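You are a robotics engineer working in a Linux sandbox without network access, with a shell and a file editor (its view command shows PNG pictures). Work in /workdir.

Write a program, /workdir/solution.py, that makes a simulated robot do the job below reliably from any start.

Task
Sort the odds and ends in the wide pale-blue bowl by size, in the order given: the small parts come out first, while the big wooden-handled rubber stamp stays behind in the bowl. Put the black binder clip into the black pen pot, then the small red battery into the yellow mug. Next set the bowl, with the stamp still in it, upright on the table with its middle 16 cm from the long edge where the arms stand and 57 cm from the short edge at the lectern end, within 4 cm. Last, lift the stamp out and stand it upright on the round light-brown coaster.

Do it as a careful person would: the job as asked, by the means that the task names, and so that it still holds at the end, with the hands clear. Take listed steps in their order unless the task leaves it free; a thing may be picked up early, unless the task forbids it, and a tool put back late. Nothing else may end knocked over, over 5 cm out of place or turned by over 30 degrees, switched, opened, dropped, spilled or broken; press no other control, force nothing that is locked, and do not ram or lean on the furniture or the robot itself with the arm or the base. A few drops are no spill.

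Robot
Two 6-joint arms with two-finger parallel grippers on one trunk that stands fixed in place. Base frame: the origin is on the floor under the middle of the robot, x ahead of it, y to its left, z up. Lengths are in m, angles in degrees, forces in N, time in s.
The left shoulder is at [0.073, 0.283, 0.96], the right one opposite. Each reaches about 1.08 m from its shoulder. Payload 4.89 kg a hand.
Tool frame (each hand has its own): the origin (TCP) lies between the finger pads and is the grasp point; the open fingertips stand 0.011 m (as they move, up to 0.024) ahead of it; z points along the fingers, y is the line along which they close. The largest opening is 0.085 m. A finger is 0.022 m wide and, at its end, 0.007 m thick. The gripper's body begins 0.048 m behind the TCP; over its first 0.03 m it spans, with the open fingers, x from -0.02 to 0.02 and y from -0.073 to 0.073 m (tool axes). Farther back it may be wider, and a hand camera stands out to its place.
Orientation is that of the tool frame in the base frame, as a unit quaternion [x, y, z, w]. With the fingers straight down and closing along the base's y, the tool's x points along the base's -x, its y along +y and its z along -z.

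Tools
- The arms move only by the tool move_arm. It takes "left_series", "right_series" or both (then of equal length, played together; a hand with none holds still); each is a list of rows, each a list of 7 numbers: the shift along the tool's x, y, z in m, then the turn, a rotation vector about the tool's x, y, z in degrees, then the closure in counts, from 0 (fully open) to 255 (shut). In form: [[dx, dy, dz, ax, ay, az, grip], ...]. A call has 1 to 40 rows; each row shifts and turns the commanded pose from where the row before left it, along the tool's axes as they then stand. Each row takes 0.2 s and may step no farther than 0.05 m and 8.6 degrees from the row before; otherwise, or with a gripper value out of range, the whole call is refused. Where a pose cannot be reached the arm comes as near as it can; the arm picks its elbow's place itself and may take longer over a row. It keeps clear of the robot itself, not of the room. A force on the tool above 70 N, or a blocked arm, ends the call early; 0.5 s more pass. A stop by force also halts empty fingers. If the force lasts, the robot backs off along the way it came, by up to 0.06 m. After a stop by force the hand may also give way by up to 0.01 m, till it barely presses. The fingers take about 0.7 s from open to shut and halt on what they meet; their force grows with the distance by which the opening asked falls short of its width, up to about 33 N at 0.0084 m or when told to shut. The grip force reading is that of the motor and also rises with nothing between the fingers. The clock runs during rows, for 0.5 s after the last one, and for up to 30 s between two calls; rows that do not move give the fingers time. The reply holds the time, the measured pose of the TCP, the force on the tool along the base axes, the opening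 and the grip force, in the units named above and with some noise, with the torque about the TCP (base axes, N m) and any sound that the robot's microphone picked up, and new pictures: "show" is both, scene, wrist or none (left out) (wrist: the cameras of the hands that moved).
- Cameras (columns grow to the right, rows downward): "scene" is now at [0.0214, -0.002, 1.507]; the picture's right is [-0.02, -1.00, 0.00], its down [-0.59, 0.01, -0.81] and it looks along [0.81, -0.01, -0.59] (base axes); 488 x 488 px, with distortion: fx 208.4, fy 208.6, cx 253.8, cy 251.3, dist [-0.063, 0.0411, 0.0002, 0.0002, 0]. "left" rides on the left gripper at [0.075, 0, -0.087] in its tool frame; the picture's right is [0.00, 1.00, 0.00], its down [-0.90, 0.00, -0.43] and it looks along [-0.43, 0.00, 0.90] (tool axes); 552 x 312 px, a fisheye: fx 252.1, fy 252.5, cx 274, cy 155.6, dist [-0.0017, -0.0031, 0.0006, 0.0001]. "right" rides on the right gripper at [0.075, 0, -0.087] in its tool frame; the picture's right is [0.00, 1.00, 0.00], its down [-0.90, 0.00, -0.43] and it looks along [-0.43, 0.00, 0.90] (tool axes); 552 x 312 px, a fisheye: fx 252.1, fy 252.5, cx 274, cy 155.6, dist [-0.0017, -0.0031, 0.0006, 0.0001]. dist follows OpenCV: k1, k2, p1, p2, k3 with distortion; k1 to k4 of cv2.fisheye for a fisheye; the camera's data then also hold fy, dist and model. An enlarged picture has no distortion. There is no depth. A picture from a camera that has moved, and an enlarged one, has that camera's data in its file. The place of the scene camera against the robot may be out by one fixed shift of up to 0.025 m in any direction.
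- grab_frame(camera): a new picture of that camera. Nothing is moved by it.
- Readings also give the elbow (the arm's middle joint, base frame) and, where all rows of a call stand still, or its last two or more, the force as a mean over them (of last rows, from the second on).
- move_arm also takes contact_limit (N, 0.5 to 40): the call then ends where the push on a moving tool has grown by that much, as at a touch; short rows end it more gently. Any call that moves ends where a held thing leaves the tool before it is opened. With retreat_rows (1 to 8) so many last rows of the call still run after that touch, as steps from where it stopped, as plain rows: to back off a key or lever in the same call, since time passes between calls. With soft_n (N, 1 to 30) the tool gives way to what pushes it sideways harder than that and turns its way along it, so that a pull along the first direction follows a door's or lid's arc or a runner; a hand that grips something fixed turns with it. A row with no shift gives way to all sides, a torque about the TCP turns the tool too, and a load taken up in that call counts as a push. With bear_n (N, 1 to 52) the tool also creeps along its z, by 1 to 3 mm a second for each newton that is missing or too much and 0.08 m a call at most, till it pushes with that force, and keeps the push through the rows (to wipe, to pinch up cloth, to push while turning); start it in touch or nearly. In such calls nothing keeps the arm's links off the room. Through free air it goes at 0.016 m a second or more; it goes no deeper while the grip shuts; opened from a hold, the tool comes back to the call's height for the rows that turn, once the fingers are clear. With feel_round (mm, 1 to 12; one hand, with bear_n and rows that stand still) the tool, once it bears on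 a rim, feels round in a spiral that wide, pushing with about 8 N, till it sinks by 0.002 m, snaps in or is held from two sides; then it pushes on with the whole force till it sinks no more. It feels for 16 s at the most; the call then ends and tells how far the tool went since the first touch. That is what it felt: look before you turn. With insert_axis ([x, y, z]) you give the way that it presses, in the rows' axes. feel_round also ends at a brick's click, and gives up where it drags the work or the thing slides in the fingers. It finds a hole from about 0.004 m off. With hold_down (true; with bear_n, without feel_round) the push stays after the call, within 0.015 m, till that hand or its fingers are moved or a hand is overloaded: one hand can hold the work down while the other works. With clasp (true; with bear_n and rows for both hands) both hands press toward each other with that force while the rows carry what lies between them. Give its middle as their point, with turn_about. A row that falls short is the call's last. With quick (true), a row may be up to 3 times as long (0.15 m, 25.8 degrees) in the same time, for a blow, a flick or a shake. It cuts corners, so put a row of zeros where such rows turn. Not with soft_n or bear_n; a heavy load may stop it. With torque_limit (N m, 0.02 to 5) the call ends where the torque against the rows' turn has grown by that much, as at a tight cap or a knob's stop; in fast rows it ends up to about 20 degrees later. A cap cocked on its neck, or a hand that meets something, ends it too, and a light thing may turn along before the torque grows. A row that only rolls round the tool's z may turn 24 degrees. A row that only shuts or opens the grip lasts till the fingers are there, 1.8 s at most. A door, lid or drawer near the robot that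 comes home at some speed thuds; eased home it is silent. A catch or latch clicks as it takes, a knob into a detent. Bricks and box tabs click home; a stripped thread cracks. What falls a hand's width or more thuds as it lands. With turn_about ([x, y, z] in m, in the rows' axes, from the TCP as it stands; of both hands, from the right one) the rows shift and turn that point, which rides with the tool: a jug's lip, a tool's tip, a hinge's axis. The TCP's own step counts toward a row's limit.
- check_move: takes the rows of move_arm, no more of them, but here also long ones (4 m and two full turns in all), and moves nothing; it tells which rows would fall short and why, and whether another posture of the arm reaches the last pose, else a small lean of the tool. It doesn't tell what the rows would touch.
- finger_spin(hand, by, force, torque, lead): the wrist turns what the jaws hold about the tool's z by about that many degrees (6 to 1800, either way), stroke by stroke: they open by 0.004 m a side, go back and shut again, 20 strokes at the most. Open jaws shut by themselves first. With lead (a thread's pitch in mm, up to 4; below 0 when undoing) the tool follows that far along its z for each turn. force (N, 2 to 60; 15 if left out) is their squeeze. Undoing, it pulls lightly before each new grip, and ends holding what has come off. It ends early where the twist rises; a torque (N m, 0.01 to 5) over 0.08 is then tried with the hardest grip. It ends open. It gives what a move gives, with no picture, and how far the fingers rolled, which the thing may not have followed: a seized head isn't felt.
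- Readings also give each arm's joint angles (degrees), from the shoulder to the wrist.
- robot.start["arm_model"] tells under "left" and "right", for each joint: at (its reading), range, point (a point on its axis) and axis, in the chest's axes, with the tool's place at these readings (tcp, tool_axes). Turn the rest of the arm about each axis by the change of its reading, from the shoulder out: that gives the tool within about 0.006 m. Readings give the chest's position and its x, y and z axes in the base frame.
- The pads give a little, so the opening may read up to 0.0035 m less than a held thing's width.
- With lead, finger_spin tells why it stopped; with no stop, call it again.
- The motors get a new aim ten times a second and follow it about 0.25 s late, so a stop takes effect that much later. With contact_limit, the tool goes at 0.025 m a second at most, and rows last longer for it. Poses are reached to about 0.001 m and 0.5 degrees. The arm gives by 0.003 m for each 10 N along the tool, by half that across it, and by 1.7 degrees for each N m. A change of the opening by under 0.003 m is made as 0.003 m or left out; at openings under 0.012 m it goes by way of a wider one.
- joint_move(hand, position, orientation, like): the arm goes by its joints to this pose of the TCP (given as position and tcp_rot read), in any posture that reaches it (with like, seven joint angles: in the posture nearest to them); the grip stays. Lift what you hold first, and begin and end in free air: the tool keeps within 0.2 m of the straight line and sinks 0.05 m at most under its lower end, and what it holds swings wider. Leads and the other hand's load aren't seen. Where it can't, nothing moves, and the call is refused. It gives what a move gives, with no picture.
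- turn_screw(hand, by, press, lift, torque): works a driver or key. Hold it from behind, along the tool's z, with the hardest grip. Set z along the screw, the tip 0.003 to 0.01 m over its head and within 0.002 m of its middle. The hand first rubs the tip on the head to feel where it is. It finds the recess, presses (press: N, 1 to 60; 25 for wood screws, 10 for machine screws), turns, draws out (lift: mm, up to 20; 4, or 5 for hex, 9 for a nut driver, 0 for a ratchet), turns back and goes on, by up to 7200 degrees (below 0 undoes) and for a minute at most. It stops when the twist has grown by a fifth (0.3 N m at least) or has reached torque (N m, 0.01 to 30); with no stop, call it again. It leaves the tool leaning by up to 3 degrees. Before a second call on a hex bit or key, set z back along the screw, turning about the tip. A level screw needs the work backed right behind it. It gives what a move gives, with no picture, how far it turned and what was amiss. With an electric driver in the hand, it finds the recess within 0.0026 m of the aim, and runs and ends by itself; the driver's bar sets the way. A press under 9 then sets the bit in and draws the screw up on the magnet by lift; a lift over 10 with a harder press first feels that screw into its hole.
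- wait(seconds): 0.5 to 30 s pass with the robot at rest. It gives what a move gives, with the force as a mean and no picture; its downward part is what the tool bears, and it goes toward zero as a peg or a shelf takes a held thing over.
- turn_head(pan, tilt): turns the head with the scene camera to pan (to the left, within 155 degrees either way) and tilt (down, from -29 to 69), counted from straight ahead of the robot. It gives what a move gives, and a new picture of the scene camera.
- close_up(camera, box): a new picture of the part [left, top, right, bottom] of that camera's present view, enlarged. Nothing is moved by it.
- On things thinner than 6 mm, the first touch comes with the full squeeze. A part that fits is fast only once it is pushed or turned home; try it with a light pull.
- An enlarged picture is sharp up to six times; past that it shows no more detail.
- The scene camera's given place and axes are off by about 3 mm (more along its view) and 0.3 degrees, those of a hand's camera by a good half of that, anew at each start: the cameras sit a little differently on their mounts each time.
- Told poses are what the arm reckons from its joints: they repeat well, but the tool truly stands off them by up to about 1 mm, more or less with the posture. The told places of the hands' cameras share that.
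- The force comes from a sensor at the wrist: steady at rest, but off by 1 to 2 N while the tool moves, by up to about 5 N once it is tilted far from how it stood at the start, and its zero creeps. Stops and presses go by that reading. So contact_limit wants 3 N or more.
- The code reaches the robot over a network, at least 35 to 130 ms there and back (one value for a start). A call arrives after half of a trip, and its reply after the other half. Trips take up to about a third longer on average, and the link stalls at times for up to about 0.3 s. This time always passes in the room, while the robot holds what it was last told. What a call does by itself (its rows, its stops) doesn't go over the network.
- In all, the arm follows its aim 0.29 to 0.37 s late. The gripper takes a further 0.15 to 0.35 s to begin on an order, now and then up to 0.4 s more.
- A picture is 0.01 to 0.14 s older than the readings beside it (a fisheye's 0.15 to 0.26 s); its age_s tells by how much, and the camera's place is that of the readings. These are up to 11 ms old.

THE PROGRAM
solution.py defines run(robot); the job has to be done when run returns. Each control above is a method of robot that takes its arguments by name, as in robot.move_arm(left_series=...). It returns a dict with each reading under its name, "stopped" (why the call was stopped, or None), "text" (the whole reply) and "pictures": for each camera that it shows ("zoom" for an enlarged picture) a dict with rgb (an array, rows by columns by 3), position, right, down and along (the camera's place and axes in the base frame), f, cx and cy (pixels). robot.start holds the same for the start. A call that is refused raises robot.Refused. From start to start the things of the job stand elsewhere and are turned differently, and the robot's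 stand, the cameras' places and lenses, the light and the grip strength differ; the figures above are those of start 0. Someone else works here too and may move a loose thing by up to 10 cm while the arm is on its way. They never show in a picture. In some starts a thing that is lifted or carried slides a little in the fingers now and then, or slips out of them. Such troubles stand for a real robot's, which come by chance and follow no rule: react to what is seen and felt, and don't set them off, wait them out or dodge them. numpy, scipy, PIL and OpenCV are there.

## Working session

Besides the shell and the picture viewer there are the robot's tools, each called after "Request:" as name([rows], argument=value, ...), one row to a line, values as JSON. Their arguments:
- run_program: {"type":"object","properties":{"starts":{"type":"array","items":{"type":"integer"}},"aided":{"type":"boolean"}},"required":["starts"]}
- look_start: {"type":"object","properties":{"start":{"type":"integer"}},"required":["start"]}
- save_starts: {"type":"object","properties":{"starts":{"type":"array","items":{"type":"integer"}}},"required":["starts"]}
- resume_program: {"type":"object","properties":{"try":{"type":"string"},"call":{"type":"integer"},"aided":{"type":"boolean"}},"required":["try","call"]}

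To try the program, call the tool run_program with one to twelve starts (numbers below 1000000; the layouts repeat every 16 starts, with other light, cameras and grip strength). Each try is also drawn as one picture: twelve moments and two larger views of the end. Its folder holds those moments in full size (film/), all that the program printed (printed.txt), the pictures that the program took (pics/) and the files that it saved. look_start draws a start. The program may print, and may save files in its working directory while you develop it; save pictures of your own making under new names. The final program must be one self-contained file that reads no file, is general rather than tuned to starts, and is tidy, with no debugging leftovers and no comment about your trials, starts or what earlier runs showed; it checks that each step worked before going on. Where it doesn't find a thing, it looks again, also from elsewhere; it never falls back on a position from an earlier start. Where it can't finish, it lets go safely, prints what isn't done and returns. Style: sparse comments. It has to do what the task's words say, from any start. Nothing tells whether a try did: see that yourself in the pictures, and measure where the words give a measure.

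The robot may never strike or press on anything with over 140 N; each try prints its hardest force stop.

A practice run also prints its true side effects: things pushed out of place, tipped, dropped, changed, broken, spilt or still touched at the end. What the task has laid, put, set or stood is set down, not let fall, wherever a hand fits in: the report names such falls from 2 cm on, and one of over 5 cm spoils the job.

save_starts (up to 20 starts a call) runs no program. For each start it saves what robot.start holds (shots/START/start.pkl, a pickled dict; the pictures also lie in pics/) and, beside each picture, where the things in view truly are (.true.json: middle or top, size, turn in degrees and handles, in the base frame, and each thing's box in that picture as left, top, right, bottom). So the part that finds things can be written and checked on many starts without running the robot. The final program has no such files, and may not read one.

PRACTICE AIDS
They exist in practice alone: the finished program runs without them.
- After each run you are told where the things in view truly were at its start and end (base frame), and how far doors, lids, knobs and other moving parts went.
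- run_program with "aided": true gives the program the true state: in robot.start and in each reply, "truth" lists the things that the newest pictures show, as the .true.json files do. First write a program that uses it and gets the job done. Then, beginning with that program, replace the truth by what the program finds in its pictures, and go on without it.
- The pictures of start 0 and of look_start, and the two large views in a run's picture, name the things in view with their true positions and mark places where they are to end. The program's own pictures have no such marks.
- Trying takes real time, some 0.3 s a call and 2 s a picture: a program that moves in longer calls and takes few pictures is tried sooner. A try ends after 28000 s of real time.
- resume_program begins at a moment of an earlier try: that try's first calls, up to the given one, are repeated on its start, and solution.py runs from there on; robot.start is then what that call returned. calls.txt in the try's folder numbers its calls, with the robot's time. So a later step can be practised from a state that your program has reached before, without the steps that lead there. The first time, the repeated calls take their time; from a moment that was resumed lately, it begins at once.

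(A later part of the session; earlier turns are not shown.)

Request:
run_program(starts=[200,201,202,203,204,205,206,207], aided=true)

```text
start 200: the program ran to its end; ended at 472 s after 197 calls; force stops 0; side effects: none; picture: runs/044_start200/film.png
truly, at the start (base frame, m): binder clip middle [0.85, 0.138, 0.762], turned -1.0 degrees; pen pot middle [0.933, 0.262, 0.799], turned 176.0 degrees; rechargeable cell middle [0.841, 0.084, 0.761], turned 0.0 degrees; mug middle [0.749, -0.347, 0.797], turned -110.0 degrees; rinsing bowl middle [0.85, 0.1, 0.783], turned 0.0 degrees; meeting table top [0.94, -0.143, 0.75], turned 0.0 degrees; rubber stamp middle [0.881, 0.095, 0.792], turned 0.0 degrees; coaster middle [1.04, 0.105, 0.753], turned 0.0 degrees; water glass middle [0.71, 0.53, 0.81], turned 0.0 degrees
truly, at the end (base frame, m): binder clip middle [0.933, 0.262, 0.762], turned 58.0 degrees; pen pot middle [0.932, 0.262, 0.799], turned 176.0 degrees; mug middle [0.749, -0.347, 0.797], turned -109.0 degrees; rinsing bowl middle [0.746, 0.307, 0.783], turned -16.0 degrees; meeting table top [0.94, -0.143, 0.75], turned 0.0 degrees; rubber stamp middle [1.039, 0.104, 0.794], turned 170.0 degrees; coaster middle [1.04, 0.105, 0.753], turned 0.0 degrees; water glass middle [0.71, 0.53, 0.81], turned 0.0 degrees
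truly, parts that move: phone stopwatch key slides from 0 (shut) to 1 (open) mm: -0 at the start, -0 to -0 on the way, -0 at the end; speech length dial turns from 0 (shut) to 180 (open) degrees: 0 at the start, 0 to 0 on the way, 0 at the end; start and stop key slides from 0 (shut) to 2 (open) mm: -0 at the start, -0 to -0 on the way, -0 at the end; timer power switch slides from 0 (shut) to 12 (open) mm: 0 at the start, 0 to 0 on the way, 0 at the end; orange microphone switch slides from 0 (shut) to 10 (open) mm: -0 at the start, -0 to -0 on the way, -0 at the end; bell plunger slides from 0 (shut) to 6 (open) mm: -0 at the start, -0 to -0 on the way, -0 at the end; reset key slides from 0 (shut) to 2 (open) mm: -0 at the start, -0 to -0 on the way, -0 at the end
All done.

start 201: the program ran to its end; ended at 1007 s after 370 calls; force stops 0; side effects: none; picture: runs/044_start201/film.png
truly, at the start (base frame, m): binder clip middle [0.85, 0.038, 0.762], turned -1.0 degrees; pen pot middle [0.952, 0.395, 0.799], turned -69.0 degrees; rechargeable cell middle [0.841, -0.016, 0.761], turned 0.0 degrees; mug middle [0.745, -0.168, 0.797], turned 115.0 degrees; rinsing bowl middle [0.85, 0.0, 0.783], turned 0.0 degrees; meeting table top [0.94, -0.243, 0.75], turned 0.0 degrees; rubber stamp middle [0.881, -0.005, 0.792], turned 0.0 degrees; coaster middle [0.94, 0.157, 0.753], turned 8.0 degrees; water glass middle [0.71, 0.43, 0.81], turned 0.0 degrees; tall glass middle [0.93, -0.25, 0.825], turned 0.0 degrees
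truly, at the end (base frame, m): binder clip middle [0.953, 0.394, 0.762], turned 26.0 degrees; pen pot middle [0.95, 0.395, 0.799], turned -69.0 degrees; rechargeable cell middle [0.75, -0.184, 0.764], turned 149.0 degrees; mug middle [0.745, -0.168, 0.797], turned 115.0 degrees; rinsing bowl middle [0.738, 0.212, 0.783], turned -1.0 degrees; meeting table top [0.94, -0.243, 0.75], turned 0.0 degrees; rubber stamp middle [0.939, 0.157, 0.794], turned 69.0 degrees; coaster middle [0.94, 0.157, 0.753], turned 8.0 degrees; water glass middle [0.71, 0.43, 0.81], turned 0.0 degrees
truly, parts that move: phone stopwatch key slides from 0 (shut) to 1 (open) mm: -0 at the start, -0 to -0 on the way, -0 at the end; speech length dial turns from 0 (shut) to 180 (open) degrees: 0 at the start, 0 to 0 on the way, 0 at the end; start and stop key slides from 0 (shut) to 2 (open) mm: -0 at the start, -0 to -0 on the way, -0 at the end; reset key slides from 0 (shut) to 2 (open) mm: -0 at the start, -0 to -0 on the way, -0 at the end; timer power switch slides from 0 (shut) to 12 (open) mm: 0 at the start, 0 to 0 on the way, 0 at the end
All done.

start 202: the program ran to its end; ended at 845 s after 334 calls; force stops 0; side effects: none; picture: runs/044_start202/film.png
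truly, at the start (base frame, m): binder clip middle [0.8, 0.088, 0.762], turned -1.0 degrees; pen pot middle [0.871, 0.413, 0.799], turned -19.0 degrees; rechargeable cell middle [0.791, 0.034, 0.761], turned 0.0 degrees; mug middle [0.654, -0.33, 0.797], turned 77.0 degrees; rinsing bowl middle [0.8, 0.05, 0.783], turned 0.0 degrees; meeting table top [0.89, -0.192, 0.75], turned 0.0 degrees; rubber stamp middle [0.831, 0.045, 0.792], turned 0.0 degrees; coaster middle [0.966, 0.086, 0.753], turned 0.0 degrees; water glass middle [0.66, 0.48, 0.81], turned 0.0 degrees
truly, at the end (base frame, m): binder clip middle [0.865, 0.418, 0.762], turned 90.0 degrees; pen pot middle [0.872, 0.419, 0.799], turned -21.0 degrees; rechargeable cell middle [0.651, -0.346, 0.764], turned -30.0 degrees; mug middle [0.654, -0.33, 0.797], turned 77.0 degrees; rinsing bowl middle [0.692, 0.268, 0.783], turned -16.0 degrees; meeting table top [0.89, -0.192, 0.75], turned 0.0 degrees; rubber stamp middle [0.989, 0.073, 0.794], turned 160.0 degrees; coaster middle [0.988, 0.072, 0.753], turned 16.0 degrees; water glass middle [0.66, 0.48, 0.81], turned 0.0 degrees; agenda middle [0.66, 0.632, 0.75], its own corners [[0.562, 0.549, 0.751], [0.771, 0.567, 0.75], [0.758, 0.715, 0.75], [0.549, 0.697, 0.75]], 100% lying open
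truly, parts that move: phone stopwatch key slides from 0 (shut) to 1 (open) mm: -0 at the start, -0 to -0 on the way, -0 at the end; speech length dial turns from 0 (shut) to 180 (open) degrees: 0 at the start, 0 to 0 on the way, 0 at the end; start and stop key slides from 0 (shut) to 2 (open) mm: -0 at the start, -0 to -0 on the way, -0 at the end; reset key slides from 0 (shut) to 2 (open) mm: -0 at the start, -0 to -0 on the way, -0 at the end; timer power switch slides from 0 (shut) to 12 (open) mm: 0 at the start, 0 to 0 on the way, 0 at the end
All done.

start 203: the program ran to its end; ended at 567 s after 236 calls; force stops 0; side effects: none; picture: runs/044_start203/film.png
truly, at the start (base frame, m): binder clip middle [0.8, 0.088, 0.762], turned -1.0 degrees; pen pot middle [0.864, 0.421, 0.799], turned -22.0 degrees; rechargeable cell middle [0.791, 0.034, 0.761], turned 0.0 degrees; mug middle [0.672, -0.12, 0.797], turned -11.0 degrees; rinsing bowl middle [0.8, 0.05, 0.783], turned 0.0 degrees; meeting table top [0.89, -0.192, 0.75], turned 0.0 degrees; rubber stamp middle [0.831, 0.045, 0.792], turned 0.0 degrees; coaster middle [0.987, 0.114, 0.753], turned 163.0 degrees; water glass middle [0.66, 0.48, 0.81], turned 0.0 degrees; agenda middle [0.66, 0.632, 0.75], its own corners [[0.562, 0.549, 0.751], [0.771, 0.567, 0.75], [0.758, 0.715, 0.75], [0.549, 0.697, 0.75]], 100% lying open; sugar sachet middle [0.815, 0.575, 0.752], turned -35.0 degrees
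truly, at the end (base frame, m): binder clip middle [0.869, 0.415, 0.779], turned 24.0 degrees; pen pot middle [0.864, 0.421, 0.799], turned -22.0 degrees; rechargeable cell middle [0.643, -0.125, 0.764], turned 28.0 degrees; mug middle [0.672, -0.121, 0.797], turned -11.0 degrees; rinsing bowl middle [0.695, 0.261, 0.783], turned -19.0 degrees; meeting table top [0.89, -0.192, 0.75], turned 0.0 degrees; rubber stamp middle [0.987, 0.112, 0.794], turned 150.0 degrees; coaster middle [0.987, 0.114, 0.753], turned 163.0 degrees; water glass middle [0.66, 0.48, 0.81], turned 0.0 degrees; agenda middle [0.66, 0.632, 0.75], its own corners [[0.562, 0.549, 0.751], [0.771, 0.567, 0.75], [0.758, 0.715, 0.75], [0.549, 0.697, 0.75]], 100% lying open
truly, parts that move: phone stopwatch key slides from 0 (shut) to 1 (open) mm: -0 at the start, -0 to -0 on the way, -0 at the end; speech length dial turns from 0 (shut) to 180 (open) degrees: 0 at the start, 0 to 0 on the way, 0 at the end; start and stop key slides from 0 (shut) to 2 (open) mm: -0 at the start, -0 to -0 on the way, -0 at the end; timer power switch slides from 0 (shut) to 12 (open) mm: 0 at the start, 0 to 0 on the way, 0 at the end; reset key slides from 0 (shut) to 2 (open) mm: -0 at the start, -0 to -0 on the way, -0 at the end
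All done.

start 204: the program ran to its end; ended at 547 s after 223 calls; force stops 0; side effects: none; picture: runs/044_start204/film.png
truly, at the start (base frame, m): binder clip middle [0.8, 0.088, 0.762], turned -1.0 degrees; pen pot middle [0.846, 0.479, 0.799], turned 35.0 degrees; rechargeable cell middle [0.791, 0.034, 0.761], turned 0.0 degrees; mug middle [0.743, -0.118, 0.797], turned 120.0 degrees; rinsing bowl middle [0.8, 0.05, 0.783], turned 0.0 degrees; meeting table top [0.89, -0.192, 0.75], turned 0.0 degrees; rubber stamp middle [0.831, 0.045, 0.792], turned 0.0 degrees; coaster middle [0.982, 0.14, 0.753], turned -126.0 degrees; water glass middle [0.66, 0.48, 0.81], turned 0.0 degrees; sugar sachet middle [0.815, 0.575, 0.752], turned -35.0 degrees; tall glass middle [0.88, -0.2, 0.825], turned 0.0 degrees; agenda middle [0.66, 0.632, 0.75], its own corners [[0.562, 0.549, 0.751], [0.771, 0.567, 0.75], [0.758, 0.715, 0.75], [0.549, 0.697, 0.75]], 100% lying open
truly, at the end (base frame, m): binder clip middle [0.84, 0.485, 0.762], turned 50.0 degrees; pen pot middle [0.848, 0.48, 0.799], turned 35.0 degrees; rechargeable cell middle [0.75, -0.127, 0.764], turned 148.0 degrees; mug middle [0.743, -0.118, 0.797], turned 120.0 degrees; rinsing bowl middle [0.687, 0.264, 0.783], turned -2.0 degrees; meeting table top [0.89, -0.192, 0.75], turned 0.0 degrees; rubber stamp middle [0.983, 0.14, 0.794], turned -30.0 degrees; coaster middle [0.982, 0.14, 0.753], turned -126.0 degrees; water glass middle [0.66, 0.48, 0.81], turned 0.0 degrees; agenda middle [0.66, 0.632, 0.75], its own corners [[0.562, 0.549, 0.751], [0.771, 0.567, 0.75], [0.758, 0.715, 0.75], [0.549, 0.697, 0.75]], 100% lying open
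truly, parts that move: phone stopwatch key slides from 0 (shut) to 1 (open) mm: -0 at the start, -0 to -0 on the way, -0 at the end; speech length dial turns from 0 (shut) to 180 (open) degrees: 0 at the start, 0 to 0 on the way, 0 at the end; start and stop key slides from 0 (shut) to 2 (open) mm: -0 at the start, -0 to -0 on the way, -0 at the end; timer power switch slides from 0 (shut) to 12 (open) mm: 0 at the start, 0 to 0 on the way, 0 at the end; reset key slides from 0 (shut) to 2 (open) mm: -0 at the start, -0 to -0 on the way, -0 at the end
All done.

start 205: the program ran to its end; ended at 539 s after 213 calls; force stops 0; side effects: none; picture: runs/044_start205/film.png
truly, at the start (base frame, m): binder clip middle [0.8, 0.088, 0.762], turned -1.0 degrees; pen pot middle [0.891, 0.395, 0.799], turned -112.0 degrees; rechargeable cell middle [0.791, 0.034, 0.761], turned 0.0 degrees; mug middle [0.732, -0.161, 0.797], turned 18.0 degrees; rinsing bowl middle [0.8, 0.05, 0.783], turned 0.0 degrees; meeting table top [0.89, -0.192, 0.75], turned 0.0 degrees; rubber stamp middle [0.831, 0.045, 0.792], turned 0.0 degrees; coaster middle [0.987, 0.168, 0.753], turned -97.0 degrees; water glass middle [0.66, 0.48, 0.81], turned 0.0 degrees
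truly, at the end (base frame, m): binder clip middle [0.885, 0.39, 0.756], turned -50.0 degrees; pen pot middle [0.891, 0.396, 0.799], turned -112.0 degrees; rechargeable cell middle [1.089, 0.09, 0.757], turned 29.0 degrees; mug middle [0.732, -0.163, 0.797], turned 17.0 degrees; rinsing bowl middle [0.796, 0.041, 0.783], turned 2.0 degrees; meeting table top [0.89, -0.192, 0.75], turned 0.0 degrees; rubber stamp middle [0.827, 0.037, 0.792], turned 2.0 degrees; coaster middle [0.987, 0.168, 0.753], turned -97.0 degrees; water glass middle [0.66, 0.48, 0.81], turned 0.0 degrees; agenda middle [0.66, 0.632, 0.75], its own corners [[0.562, 0.549, 0.751], [0.771, 0.567, 0.75], [0.758, 0.715, 0.75], [0.549, 0.697, 0.75]], 100% lying open
truly, parts that move: phone stopwatch key slides from 0 (shut) to 1 (open) mm: -0 at the start, -0 to -0 on the way, -0 at the end; speech length dial turns from 0 (shut) to 180 (open) degrees: 0 at the start, 0 to 0 on the way, 0 at the end; start and stop key slides from 0 (shut) to 2 (open) mm: -0 at the start, -0 to -0 on the way, -0 at the end; reset key slides from 0 (shut) to 2 (open) mm: -0 at the start, -0 to -0 on the way, -0 at the end; timer power switch slides from 0 (shut) to 12 (open) mm: 0 at the start, 0 to 0 on the way, 0 at the end; orange microphone switch slides from 0 (shut) to 10 (open) mm: -0 at the start, -0 to -0 on the way, -0 at the end
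Stopped: the battery could not be moved.
Not done: the battery is not in the mug; the bowl is not in its place; the stamp does not stand on the coaster.

start 206: the program ran to its end; ended at 518 s after 219 calls; force stops 0; side effects: none; picture: runs/044_start206/film.png
truly, at the start (base frame, m): binder clip middle [0.85, 0.038, 0.762], turned -1.0 degrees; pen pot middle [0.822, 0.39, 0.799], turned 33.0 degrees; rechargeable cell middle [0.841, -0.016, 0.761], turned 0.0 degrees; mug middle [0.756, -0.377, 0.797], turned 97.0 degrees; rinsing bowl middle [0.85, 0.0, 0.783], turned 0.0 degrees; meeting table top [0.94, -0.243, 0.75], turned 0.0 degrees; rubber stamp middle [0.881, -0.005, 0.792], turned 0.0 degrees; coaster middle [0.982, 0.171, 0.753], turned -40.0 degrees; water glass middle [0.71, 0.43, 0.81], turned 0.0 degrees; agenda middle [0.71, 0.582, 0.75], its own corners [[0.612, 0.499, 0.751], [0.821, 0.517, 0.75], [0.808, 0.665, 0.75], [0.599, 0.647, 0.75]], 100% lying open; sugar sachet middle [0.865, 0.525, 0.752], turned -35.0 degrees
truly, at the end (base frame, m): binder clip middle [0.815, 0.388, 0.762], turned 94.0 degrees; pen pot middle [0.822, 0.391, 0.799], turned 34.0 degrees; rechargeable cell middle [0.702, -0.322, 0.764], turned 69.0 degrees; mug middle [0.701, -0.301, 0.797], turned 97.0 degrees; rinsing bowl middle [0.74, 0.214, 0.783], turned -4.0 degrees; meeting table top [0.94, -0.243, 0.75], turned 0.0 degrees; rubber stamp middle [0.981, 0.169, 0.794], turned -28.0 degrees; coaster middle [0.982, 0.171, 0.753], turned -40.0 degrees; water glass middle [0.71, 0.43, 0.81], turned 0.0 degrees
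truly, parts that move: phone stopwatch key slides from 0 (shut) to 1 (open) mm: -0 at the start, -0 to -0 on the way, -0 at the end; speech length dial turns from 0 (shut) to 180 (open) degrees: 0 at the start, 0 to 0 on the way, 0 at the end; timer power switch slides from 0 (shut) to 12 (open) mm: 0 at the start, 0 to 0 on the way, 0 at the end; start and stop key slides from 0 (shut) to 2 (open) mm: -0 at the start, -0 to -0 on the way, -0 at the end; reset key slides from 0 (shut) to 2 (open) mm: -0 at the start, -0 to -0 on the way, -0 at the end; orange microphone switch slides from 0 (shut) to 10 (open) mm: -0 at the start, -0 to -0 on the way, -0 at the end
All done.

start 207: the program ran to its end; ended at 489 s after 194 calls; force stops 0; side effects: rinsing bowl was let fall 3 cm into its place; picture: runs/044_start207/film.png
truly, at the start (base frame, m): binder clip middle [0.8, 0.088, 0.762], turned -1.0 degrees; pen pot middle [0.804, 0.435, 0.799], turned -146.0 degrees; rechargeable cell middle [0.791, 0.034, 0.761], turned 0.0 degrees; mug middle [0.581, -0.283, 0.797], turned -159.0 degrees; rinsing bowl middle [0.8, 0.05, 0.783], turned 0.0 degrees; meeting table top [0.89, -0.192, 0.75], turned 0.0 degrees; rubber stamp middle [0.831, 0.045, 0.792], turned 0.0 degrees; coaster middle [0.98, 0.197, 0.753], turned -59.0 degrees; water glass middle [0.66, 0.48, 0.81], turned 0.0 degrees; tall glass middle [0.88, -0.2, 0.825], turned 0.0 degrees
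truly, at the end (base frame, m): binder clip middle [0.802, 0.43, 0.762], turned 36.0 degrees; pen pot middle [0.804, 0.436, 0.799], turned -146.0 degrees; rechargeable cell middle [0.603, -0.274, 0.764], turned 10.0 degrees; mug middle [0.581, -0.283, 0.797], turned -159.0 degrees; rinsing bowl middle [0.715, 0.25, 0.783], turned -3.0 degrees; meeting table top [0.89, -0.192, 0.75], turned 0.0 degrees; rubber stamp middle [0.981, 0.199, 0.794], turned 60.0 degrees; coaster middle [0.98, 0.197, 0.753], turned -59.0 degrees; water glass middle [0.66, 0.48, 0.81], turned 0.0 degrees; agenda middle [0.66, 0.632, 0.75], its own corners [[0.562, 0.549, 0.751], [0.771, 0.567, 0.75], [0.758, 0.715, 0.75], [0.549, 0.697, 0.75]], 100% lying open
truly, parts that move: phone stopwatch key slides from 0 (shut) to 1 (open) mm: -0 at the start, -0 to -0 on the way, -0 at the end; speech length dial turns from 0 (shut) to 180 (open) degrees: 0 at the start, 0 to 0 on the way, 0 at the end; timer power switch slides from 0 (shut) to 12 (open) mm: 0 at the start, 0 to 0 on the way, 0 at the end; start and stop key slides from 0 (shut) to 2 (open) mm: -0 at the start, -0 to -0 on the way, -0 at the end
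All done.
```

```bash
cd /workdir; for s in 205 201 202; do echo == $s; grep -E "FAULT|choose|!!|~ truth|FALSE|shut|take|push" runs/044_start$s/out.txt | cut -c1-140 | head -110; done
```

```text
== 205
    -> choose clip pot left score 6.5/0.4 at [0.799, 0.084, 0.78] z [0.0, -0.07, -1.0] w 0.032 cpu 2.3
 36.9 #17 take clip
    shut 0.032
   ~ truth clip [0.799, 0.088, 0.762] -> [0.798, 0.094, 0.86] 0.0 0 call 23
   FAULT drop clip 6 20
   ~ truth clip [0.798, 0.094, 0.86] -> [0.839, 0.138, 0.752] -28.0 166 call 24
   !! deliver clip Lost 
    -> choose clip pot left score 6.5/-0.1 at [0.844, 0.15, 0.776] z [-0.03, -0.06, -1.0] w 0.032 cpu 2.3
 74.3 #32 take clip
    shut 0.032
   ~ truth clip [0.838, 0.139, 0.752] -> [0.841, 0.145, 0.853] -29.0 166 call 38
   ~ truth battery [0.791, 0.034, 0.761] -> [0.789, 0.026, 0.761] 2.0 90 call 38
   ~ truth bowl [0.8, 0.05, 0.783] -> [0.796, 0.041, 0.783] 2.0 0 call 38
   ~ truth stamp [0.831, 0.045, 0.792] -> [0.827, 0.037, 0.792] 2.0 0 call 38
   ~ truth clip [0.841, 0.145, 0.853] -> [0.888, 0.392, 0.879] -50.0 154 call 39
   ~ truth clip [0.888, 0.392, 0.879] -> [0.888, 0.393, 0.808] -50.0 154 call 41
   ~ truth clip [0.888, 0.393, 0.808] -> [0.885, 0.39, 0.756] -50.0 166 call 42
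    -> choose battery mug right score 3.6/-1.2 at [0.791, 0.003, 0.782] z [-0.07, 0.14, -0.99] w 0.014 cpu 1.8
135.4 #53 take battery
    shut 0.014
   ~ truth battery [0.788, 0.026, 0.761] -> [0.796, 0.012, 0.859] 2.0 90 call 59
   FAULT drop battery 6 14
   ~ truth battery [0.796, 0.012, 0.859] -> [0.954, 0.013, 0.757] 30.0 90 call 60
   !! deliver battery Lost 
   ~ truth battery [0.954, 0.013, 0.757] -> [1.089, 0.09, 0.757] 29.0 90 call 61
    -> choose battery mug NONE cpu 0.3
    -> choose battery bowl NONE cpu 0.2
    -> choose battery mug NONE cpu 0.4
    -> choose battery bowl NONE cpu 0.3
    -> choose battery mug NONE cpu 0.4
    -> choose battery bowl NONE cpu 0.2
    -> choose battery mug NONE cpu 0.4
    -> choose battery bowl NONE cpu 0.3
    -> choose battery mug NONE cpu 0.3
    -> choose battery bowl NONE cpu 0.3
    -> choose battery mug NONE cpu 0.4
    -> choose battery bowl NONE cpu 0.2
    -> choose battery mug NONE cpu 0.3
    -> choose battery bowl NONE cpu 0.3
    -> choose battery mug NONE cpu 0.3
    -> choose battery bowl NONE cpu 0.2
== 201
    -> choose clip pot left score 6.7/-0.1 at [0.849, 0.029, 0.78] z [0.0, 0.0, -1.0] w 0.032 cpu 1.7
 38.4 #18 take clip
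    shut 0.032
   ~ truth clip [0.849, 0.038, 0.762] -> [0.849, 0.038, 0.861] 0.0 0 call 24
   FAULT drop clip 16 23
   ~ truth clip [0.849, 0.038, 0.861] -> [0.892, 0.38, 0.758] 27.0 0 call 25
   !! deliver clip Lost 
    -> choose clip pot left score -0.6/-5.1 at [0.878, 0.406, 0.778] z [0.18, -0.36, -0.91] w 0.015 cpu 1.2
    -> choose clip bowl NONE cpu 3.0
    -> choose drag clip left score 6.7/14.7 z [0.12, 0.06, -0.99] by [7.8, -44.3, 0.0] twist 0 lift 0.0015 cpu 13.0
 81.2 #35 push 
   ~ truth clip [0.892, 0.38, 0.758] -> [0.896, 0.351, 0.759] 34.0 5 call 41
   ~ truth clip [0.896, 0.351, 0.759] -> [0.896, 0.348, 0.758] 34.0 0 call 42
    -> choose clip pot left score 3.7/-2.3 at [0.907, 0.323, 0.78] z [-0.08, 0.36, -0.93] w 0.032 cpu 1.4
129.9 #49 take clip
    shut 0.0326
   ~ truth clip [0.894, 0.347, 0.758] -> [0.902, 0.308, 0.858] 32.0 0 call 55
   ~ truth clip [0.902, 0.308, 0.858] -> [0.946, 0.402, 0.895] 26.0 37 call 56
   ~ truth clip [0.946, 0.402, 0.895] -> [0.945, 0.402, 0.799] 26.0 37 call 58
   ~ truth clip [0.945, 0.402, 0.799] -> [0.953, 0.394, 0.762] 26.0 0 call 59
    -> choose battery mug right score 4.0/-1.2 at [0.842, -0.039, 0.782] z [-0.07, 0.07, -1.0] w 0.014 cpu 1.6
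189.4 #71 take battery
    shut 0.0143
   ~ truth battery [0.84, -0.016, 0.761] -> [0.847, -0.022, 0.86] 1.0 90 call 77
   FAULT drop battery 5 13
   ~ truth battery [0.847, -0.022, 0.86] -> [0.83, 0.025, 0.761] 171.0 90 call 78
   !! deliver battery Lost 
    -> choose battery mug right score 2.4/-2.9 at [0.833, 0.036, 0.782] z [-0.06, 0.08, -1.0] w 0.014 cpu 2.1
221.1 #84 take battery
    shut 0.0143
   ~ truth battery [0.83, 0.025, 0.761] -> [0.834, 0.017, 0.859] 171.0 90 call 90
   ~ truth battery [0.834, 0.017, 0.859] -> [0.749, -0.184, 0.878] 156.0 94 call 91
   ~ truth battery [0.749, -0.184, 0.877] -> [0.748, -0.184, 0.806] 156.0 94 call 93
   ~ truth battery [0.748, -0.184, 0.806] -> [0.75, -0.184, 0.764] 149.0 90 call 94
    -> choose bowl table left score 7.0/11.0 at [0.797, -0.061, 0.801] z [0.17, 0.2, -0.96] w 0.005 cpu 0.1
305.7 #119 take bowl
   ~ truth bowl [0.849, -0.001, 0.783] -> [0.845, -0.001, 0.783] 3.0 0 call 124
   ~ truth stamp [0.881, -0.006, 0.792] -> [0.876, -0.004, 0.793] 5.0 0 call 124
    shut 0.0051
   ~ truth bowl [0.845, -0.001, 0.783] -> [0.846, -0.002, 0.812] 3.0 1 call 125
   ~ truth stamp [0.876, -0.004, 0.793] -> [0.877, -0.004, 0.822] 5.0 1 call 125
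   FAULT drop bowl 10 16
   ~ truth bowl [0.846, -0.002, 0.812] -> [0.768, 0.154, 0.783] -3.0 0 call 126
   ~ truth stamp [0.877, -0.004, 0.822] -> [0.799, 0.15, 0.792] -1.0 0 call 126
   !! deliver bowl Lost 
   ~ truth bowl [0.768, 0.154, 0.783] -> [0.772, 0.157, 0.783] -4.0 0 call 127
   ~ truth stamp [0.799, 0.15, 0.792] -> [0.802, 0.152, 0.792] -2.0 0 call 127
    -> choose bowl table left score 7.0/11.0 at [0.743, 0.083, 0.801] z [0.09, 0.25, -0.96] w 0.005 cpu 0.1
371.1 #146 take bowl
   ~ truth bowl [0.772, 0.157, 0.783] -> [0.766, 0.157, 0.783] -1.0 0 call 151
   ~ truth stamp [0.802, 0.152, 0.792] -> [0.795, 0.153, 0.793] 3.0 0 call 151
    shut 0.0048
   ~ truth bowl [0.766, 0.157, 0.783] -> [0.766, 0.157, 0.813] 0.0 1 call 152
   ~ truth stamp [0.795, 0.153, 0.793] -> [0.795, 0.154, 0.822] 3.0 1 call 152
   ~ truth bowl [0.766, 0.157, 0.813] -> [0.735, 0.211, 0.814] -1.0 0 call 153
   ~ truth stamp [0.795, 0.154, 0.822] -> [0.764, 0.208, 0.824] 3.0 0 call 153
   ~ truth bowl [0.735, 0.211, 0.814] -> [0.735, 0.212, 0.783] -1.0 0 call 154
   ~ truth stamp [0.764, 0.208, 0.824] -> [0.764, 0.209, 0.793] 3.0 0 call 154
    -> choose stamp coaster left score 7.0/10.8 at [0.763, 0.209, 0.816] z [0.23, -0.12, -0.97] w 0.030 cpu 0.7
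469.4 #184 take stamp
    shut 0.0296
   ~ truth stamp [0.764, 0.207, 0.793] -> [0.764, 0.207, 0.885] 3.0 1 call 192
   FAULT drop stamp 3 12
   ~ truth bowl [0.735, 0.211, 0.783] -> [0.738, 0.212, 0.783] -1.0 0 call 194
   ~ truth stamp [0.764, 0.207, 0.885] -> [0.714, 0.225, 0.778] 146.0 105 call 194
   !! deliver stamp Lost 
    -> choose stamp spare left score 6.4/-1.9 at [0.729, 0.216, 0.824] z [0.21, -0.15, -0.97] w 0.017 cpu 5.7
552.3 #218 take stamp
    shut 0.0167
   ~ truth stamp [0.714, 0.225, 0.778] -> [0.713, 0.226, 0.869] 146.0 104 call 226
   ~ truth stamp [0.713, 0.226, 0.869] -> [0.821, -0.013, 0.815] -150.0 105 call 228
   ~ truth stamp [0.821, -0.013, 0.815] -> [0.823, -0.014, 0.774] -150.0 105 call 229
    -> choose stamp spare left score 2.8/1.4 at [0.794, -0.03, 0.775] z [0.64, 0.37, -0.67] w 0.030 cpu 5.3
710.1 #263 take stamp
    -> unmoved left FALSE cpu 0.2
   !! take stamp Setback 
    -> choose stamp spare left score 2.8/1.4 at [0.794, -0.03, 0.775] z [0.65, 0.37, -0.67] w 0.030 cpu 5.5
823.1 #302 take stamp
    shut 0.0299
   ~ truth stamp [0.823, -0.014, 0.774] -> [0.822, -0.015, 0.814] -151.0 105 call 307
   ~ truth stamp [0.822, -0.015, 0.814] -> [0.847, -0.002, 0.826] 70.0 1 call 309
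   ~ truth stamp [0.847, -0.002, 0.826] -> [0.847, -0.002, 0.789] 70.0 0 call 310
    -> choose stamp coaster left score 6.9/10.9 at [0.846, -0.003, 0.812] z [0.27, -0.32, -0.91] w 0.030 cpu 0.4
958.6 #347 take stamp
    shut 0.0296
   ~ truth stamp [0.846, -0.004, 0.789] -> [0.845, -0.004, 0.827] 68.0 0 call 353
   ~ truth stamp [0.845, -0.004, 0.827] -> [0.938, 0.157, 0.83] 69.0 1 call 355
   ~ truth stamp [0.939, 0.157, 0.828] -> [0.939, 0.157, 0.795] 69.0 0 call 358
== 202
    -> choose clip pot left score 6.5/0.4 at [0.801, 0.085, 0.78] z [0.0, -0.07, -1.0] w 0.032 cpu 2.4
 42.3 #20 take clip
    shut 0.0324
   ~ truth clip [0.8, 0.088, 0.762] -> [0.801, 0.096, 0.859] -1.0 0 call 26
   FAULT drop clip 8 20
   ~ truth clip [0.801, 0.096, 0.859] -> [0.814, 0.238, 0.758] -24.0 0 call 27
   !! deliver clip Lost 
    -> choose clip pot left score 6.6/-0.1 at [0.811, 0.232, 0.776] z [0.0, 0.0, -1.0] w 0.032 cpu 1.9
 81.7 #35 take clip
   ~ truth clip [0.814, 0.238, 0.758] -> [0.855, 0.24, 0.758] 22.0 0 call 39
    shut 0.0
   !! take clip Setback 
    -> choose clip pot left score 6.6/-0.0 at [0.86, 0.232, 0.776] z [0.0, 0.0, -1.0] w 0.032 cpu 1.6
118.5 #49 take clip
    shut 0.032
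   ~ truth clip [0.856, 0.24, 0.758] -> [0.855, 0.241, 0.861] 23.0 1 call 55
   ~ truth clip [0.855, 0.241, 0.861] -> [0.87, 0.415, 0.881] 90.0 0 call 56
   ~ truth clip [0.87, 0.415, 0.881] -> [0.87, 0.415, 0.815] 90.0 1 call 58
   ~ truth clip [0.87, 0.415, 0.815] -> [0.867, 0.415, 0.762] 91.0 0 call 59
   ~ truth pot [0.871, 0.413, 0.799] -> [0.874, 0.415, 0.799] -20.0 0 call 59
    -> choose battery mug right score 3.9/-1.2 at [0.794, 0.011, 0.782] z [-0.07, 0.14, -0.99] w 0.014 cpu 2.2
175.1 #70 take battery
    shut 0.0144
   ~ truth battery [0.792, 0.035, 0.761] -> [0.8, 0.021, 0.859] 0.0 93 call 76
   FAULT drop battery 16 23
   ~ truth battery [0.8, 0.021, 0.859] -> [0.694, -0.223, 0.757] -18.0 90 call 77
   !! deliver battery Lost 
    -> choose battery mug right score 6.7/1.5 at [0.695, -0.222, 0.776] z [0.0, 0.0, -1.0] w 0.014 cpu 1.9
221.0 #89 take battery
    shut 0.014
   ~ truth battery [0.695, -0.224, 0.757] -> [0.695, -0.223, 0.86] -18.0 90 call 95
   ~ truth battery [0.695, -0.223, 0.86] -> [0.651, -0.347, 0.877] -30.0 90 call 96
   ~ truth battery [0.651, -0.346, 0.877] -> [0.651, -0.347, 0.808] -30.0 90 call 98
   ~ truth battery [0.651, -0.347, 0.808] -> [0.651, -0.346, 0.764] -30.0 90 call 99
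    -> choose bowl table left score 7.0/11.0 at [0.761, -0.018, 0.801] z [0.13, 0.23, -0.96] w 0.005 cpu 0.1
270.3 #110 take bowl
   ~ truth bowl [0.8, 0.05, 0.783] -> [0.804, 0.047, 0.783] -4.0 0 call 115
   ~ truth stamp [0.831, 0.045, 0.792] -> [0.835, 0.039, 0.793] -5.0 0 call 115
    shut 0.0032
   ~ truth bowl [0.804, 0.047, 0.783] -> [0.804, 0.047, 0.814] -4.0 1 call 116
   ~ truth stamp [0.835, 0.039, 0.793] -> [0.835, 0.039, 0.824] -5.0 1 call 116
   FAULT drop bowl 3 16
   ~ truth bowl [0.804, 0.047, 0.814] -> [0.8, 0.078, 0.783] -15.0 0 call 117
   ~ truth stamp [0.835, 0.039, 0.824] -> [0.827, 0.071, 0.792] -27.0 0 call 117
   !! deliver bowl Lost 
   ~ truth stamp [0.827, 0.071, 0.792] -> [0.83, 0.074, 0.792] -28.0 0 call 118
    -> choose bowl table left score 7.0/11.0 at [0.764, 0.013, 0.801] z [0.13, 0.23, -0.96] w 0.005 cpu 0.1
303.9 #125 take bowl
    shut 0.0052
   ~ truth bowl [0.803, 0.082, 0.783] -> [0.802, 0.082, 0.813] -16.0 1 call 131
   ~ truth stamp [0.831, 0.075, 0.793] -> [0.83, 0.075, 0.823] -28.0 1 call 131
   ~ truth bowl [0.802, 0.082, 0.813] -> [0.692, 0.267, 0.815] -16.0 1 call 132
   ~ truth stamp [0.83, 0.075, 0.823] -> [0.72, 0.26, 0.824] -28.0 1 call 132
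   ~ truth bowl [0.692, 0.267, 0.815] -> [0.692, 0.267, 0.783] -16.0 0 call 133
   ~ truth stamp [0.72, 0.26, 0.824] -> [0.72, 0.26, 0.793] -28.0 0 call 133
    -> choose stamp coaster left score 7.0/11.0 at [0.721, 0.262, 0.816] z [0.41, 0.12, -0.91] w 0.030 cpu 0.5
352.4 #146 take stamp
    shut 0.0292
   ~ truth stamp [0.72, 0.262, 0.793] -> [0.719, 0.262, 0.883] -29.0 1 call 152
   FAULT drop stamp 8 13
   ~ truth stamp [0.719, 0.262, 0.883] -> [0.915, 0.14, 0.765] 157.0 90 call 154
   ~ truth coaster [0.966, 0.086, 0.753] -> [0.988, 0.072, 0.753] 16.0 0 call 154
   !! deliver stamp Lost 
    -> choose stamp spare left score 6.4/2.7 at [0.907, 0.177, 0.785] z [-0.0, -0.0, -1.0] w 0.017 cpu 1.7
394.2 #164 take stamp
    shut 0.0172
   ~ truth stamp [0.916, 0.141, 0.765] -> [0.916, 0.141, 0.804] 158.0 90 call 170
   ~ truth stamp [0.916, 0.141, 0.804] -> [0.787, 0.027, 0.806] 150.0 90 call 172
   ~ truth stamp [0.787, 0.027, 0.806] -> [0.786, 0.027, 0.765] 150.0 90 call 173
    -> choose stamp spare left score 2.7/5.7 at [0.77, -0.001, 0.776] z [0.36, 0.64, -0.68] w 0.030 cpu 4.4
468.4 #184 take stamp
    shut 0.03
   ~ truth stamp [0.786, 0.027, 0.765] -> [0.787, 0.028, 0.805] 150.0 90 call 190
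   ~ truth stamp [0.787, 0.028, 0.805] -> [0.807, 0.062, 0.831] 150.0 2 call 192
   ~ truth stamp [0.807, 0.062, 0.831] -> [0.807, 0.062, 0.789] 150.0 2 call 193
    -> choose stamp coaster left score 7.0/11.0 at [0.809, 0.065, 0.812] z [0.37, -0.21, -0.91] w 0.030 cpu 0.3
517.1 #204 take stamp
    shut 0.0296
   ~ truth stamp [0.809, 0.065, 0.789] -> [0.809, 0.065, 0.829] 150.0 0 call 210
   ~ truth stamp [0.809, 0.065, 0.829] -> [0.968, 0.087, 0.829] 150.0 1 call 212
    -> unmoved left FALSE cpu 0.2
   ~ truth stamp [0.968, 0.087, 0.829] -> [0.936, 0.115, 0.944] -41.0 37 call 214
   ~ truth stamp [0.936, 0.115, 0.944] -> [0.976, 0.084, 0.938] -40.0 49 call 216
   ~ truth stamp [0.976, 0.084, 0.938] -> [0.978, 0.084, 0.964] -40.0 49 call 218
   ~ truth clip [0.867, 0.415, 0.762] -> [0.865, 0.418, 0.762] 90.0 0 call 220
   ~ truth pot [0.874, 0.415, 0.799] -> [0.872, 0.419, 0.799] -21.0 0 call 220
   ~ truth stamp [0.978, 0.084, 0.964] -> [0.927, 0.388, 0.776] 32.0 103 call 220
   !! find_round left coaster Lost 
   !! deliver stamp Lost 
   ~ truth stamp [0.927, 0.388, 0.776] -> [0.931, 0.395, 0.774] 41.0 105 call 221
    -> choose stamp spare left score 1.9/-5.0 at [0.918, 0.378, 0.82] z [-0.09, 0.08, -0.99] w 0.017 cpu 0.8
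650.4 #254 take stamp
   ~ truth stamp [0.931, 0.395, 0.774] -> [0.938, 0.401, 0.781] 40.0 91 call 259
    shut 0.0168
   ~ truth stamp [0.938, 0.401, 0.781] -> [0.993, 0.354, 0.765] -50.0 90 call 260
   !! take stamp Lost 
    -> choose stamp spare left score 6.1/1.5 at [0.956, 0.354, 0.785] z [0.1, -0.07, -0.99] w 0.017 cpu 1.3
686.7 #271 take stamp
    shut 0.0172
   ~ truth stamp [0.994, 0.355, 0.766] -> [0.995, 0.355, 0.807] -49.0 89 call 277
   ~ truth stamp [0.995, 0.355, 0.807] -> [0.786, 0.027, 0.804] 150.0 91 call 279
   ~ truth stamp [0.786, 0.027, 0.804] -> [0.786, 0.027, 0.765] 150.0 90 call 280
    -> choose stamp spare left score 2.2/5.3 at [0.769, -0.002, 0.775] z [0.37, 0.66, -0.66] w 0.030 cpu 4.9
735.7 #291 take stamp
    shut 0.03
   ~ truth stamp [0.786, 0.027, 0.765] -> [0.786, 0.027, 0.805] 150.0 90 call 298
   ~ truth stamp [0.786, 0.027, 0.805] -> [0.8, 0.051, 0.83] 150.0 0 call 300
   ~ truth stamp [0.8, 0.051, 0.83] -> [0.8, 0.051, 0.789] 154.0 1 call 301
    -> choose stamp coaster left score 7.0/10.7 at [0.801, 0.053, 0.812] z [0.38, -0.18, -0.91] w 0.030 cpu 0.8
791.2 #312 take stamp
```

```bash
cd /workdir && ls && wc -l src/*.py && cat build.sh
```

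```text
base0.py
build.sh
cstat.py
data.py
ed.py
ev.py
gv.py
lay.py
mkset.py
mont.py
ov.py
pics
reg.py
runs
rz.py
sets
shots
show.py
sm.py
solution.py
src
start0
t1.py
t10.py
t11.py
t12.py
t13.py
t14.py
t15.py
t16.py
t17.py
t18.py
t18mod.py
t18s.py
t19.py
t2.py
t20.py
t21.py
t22.py
t23.py
t24.py
t25.py
t26.py
t27.py
t28.py
t28s.py
t29.py
t3.py
t30.py
t31.py
t32.py
t33.py
t34.py
t35.py
t36.py
t37.py
t4.py
t40.py
t41.py
t42.py
t43.py
t44.py
t45.py
t46.py
t47.py
t48.py
t49.py
t5.py
t50.py
t51.py
t52.py
t53.py
t54.py
t55.py
t6.py
t7.py
t8.py
t9.py
tplan.py
tune.py
v
vis.py
yz.py
    46 src/a_head.py
   213 src/b_geom.py
   200 src/c_match.py
   205 src/c_vision.py
   346 src/d_plan.py
    10 src/dev_blind.py
    25 src/dev_drop.py
    34 src/dev_exp.py
    29 src/dev_fault.py
    94 src/dev_log.py
    20 src/dev_resume.py
    10 src/dev_resume2.py
    87 src/e_arms.py
    60 src/e_eyes.py
   259 src/e_scout.py
   320 src/f_job.py
   114 src/stage1.py
  2072 total
#!/bin/bash
cd /workdir; out=solution.py; : > $out; first=1
for f in a_head b_geom c_vision c_match d_plan e_arms e_eyes e_scout f_job "$@"; do
  [ -z "$first" ] && printf '\n\n' >> $out; first=; cat src/$f.py >> $out; done
python -c "import ast;ast.parse(open('solution.py').read())"; wc -l $out
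```

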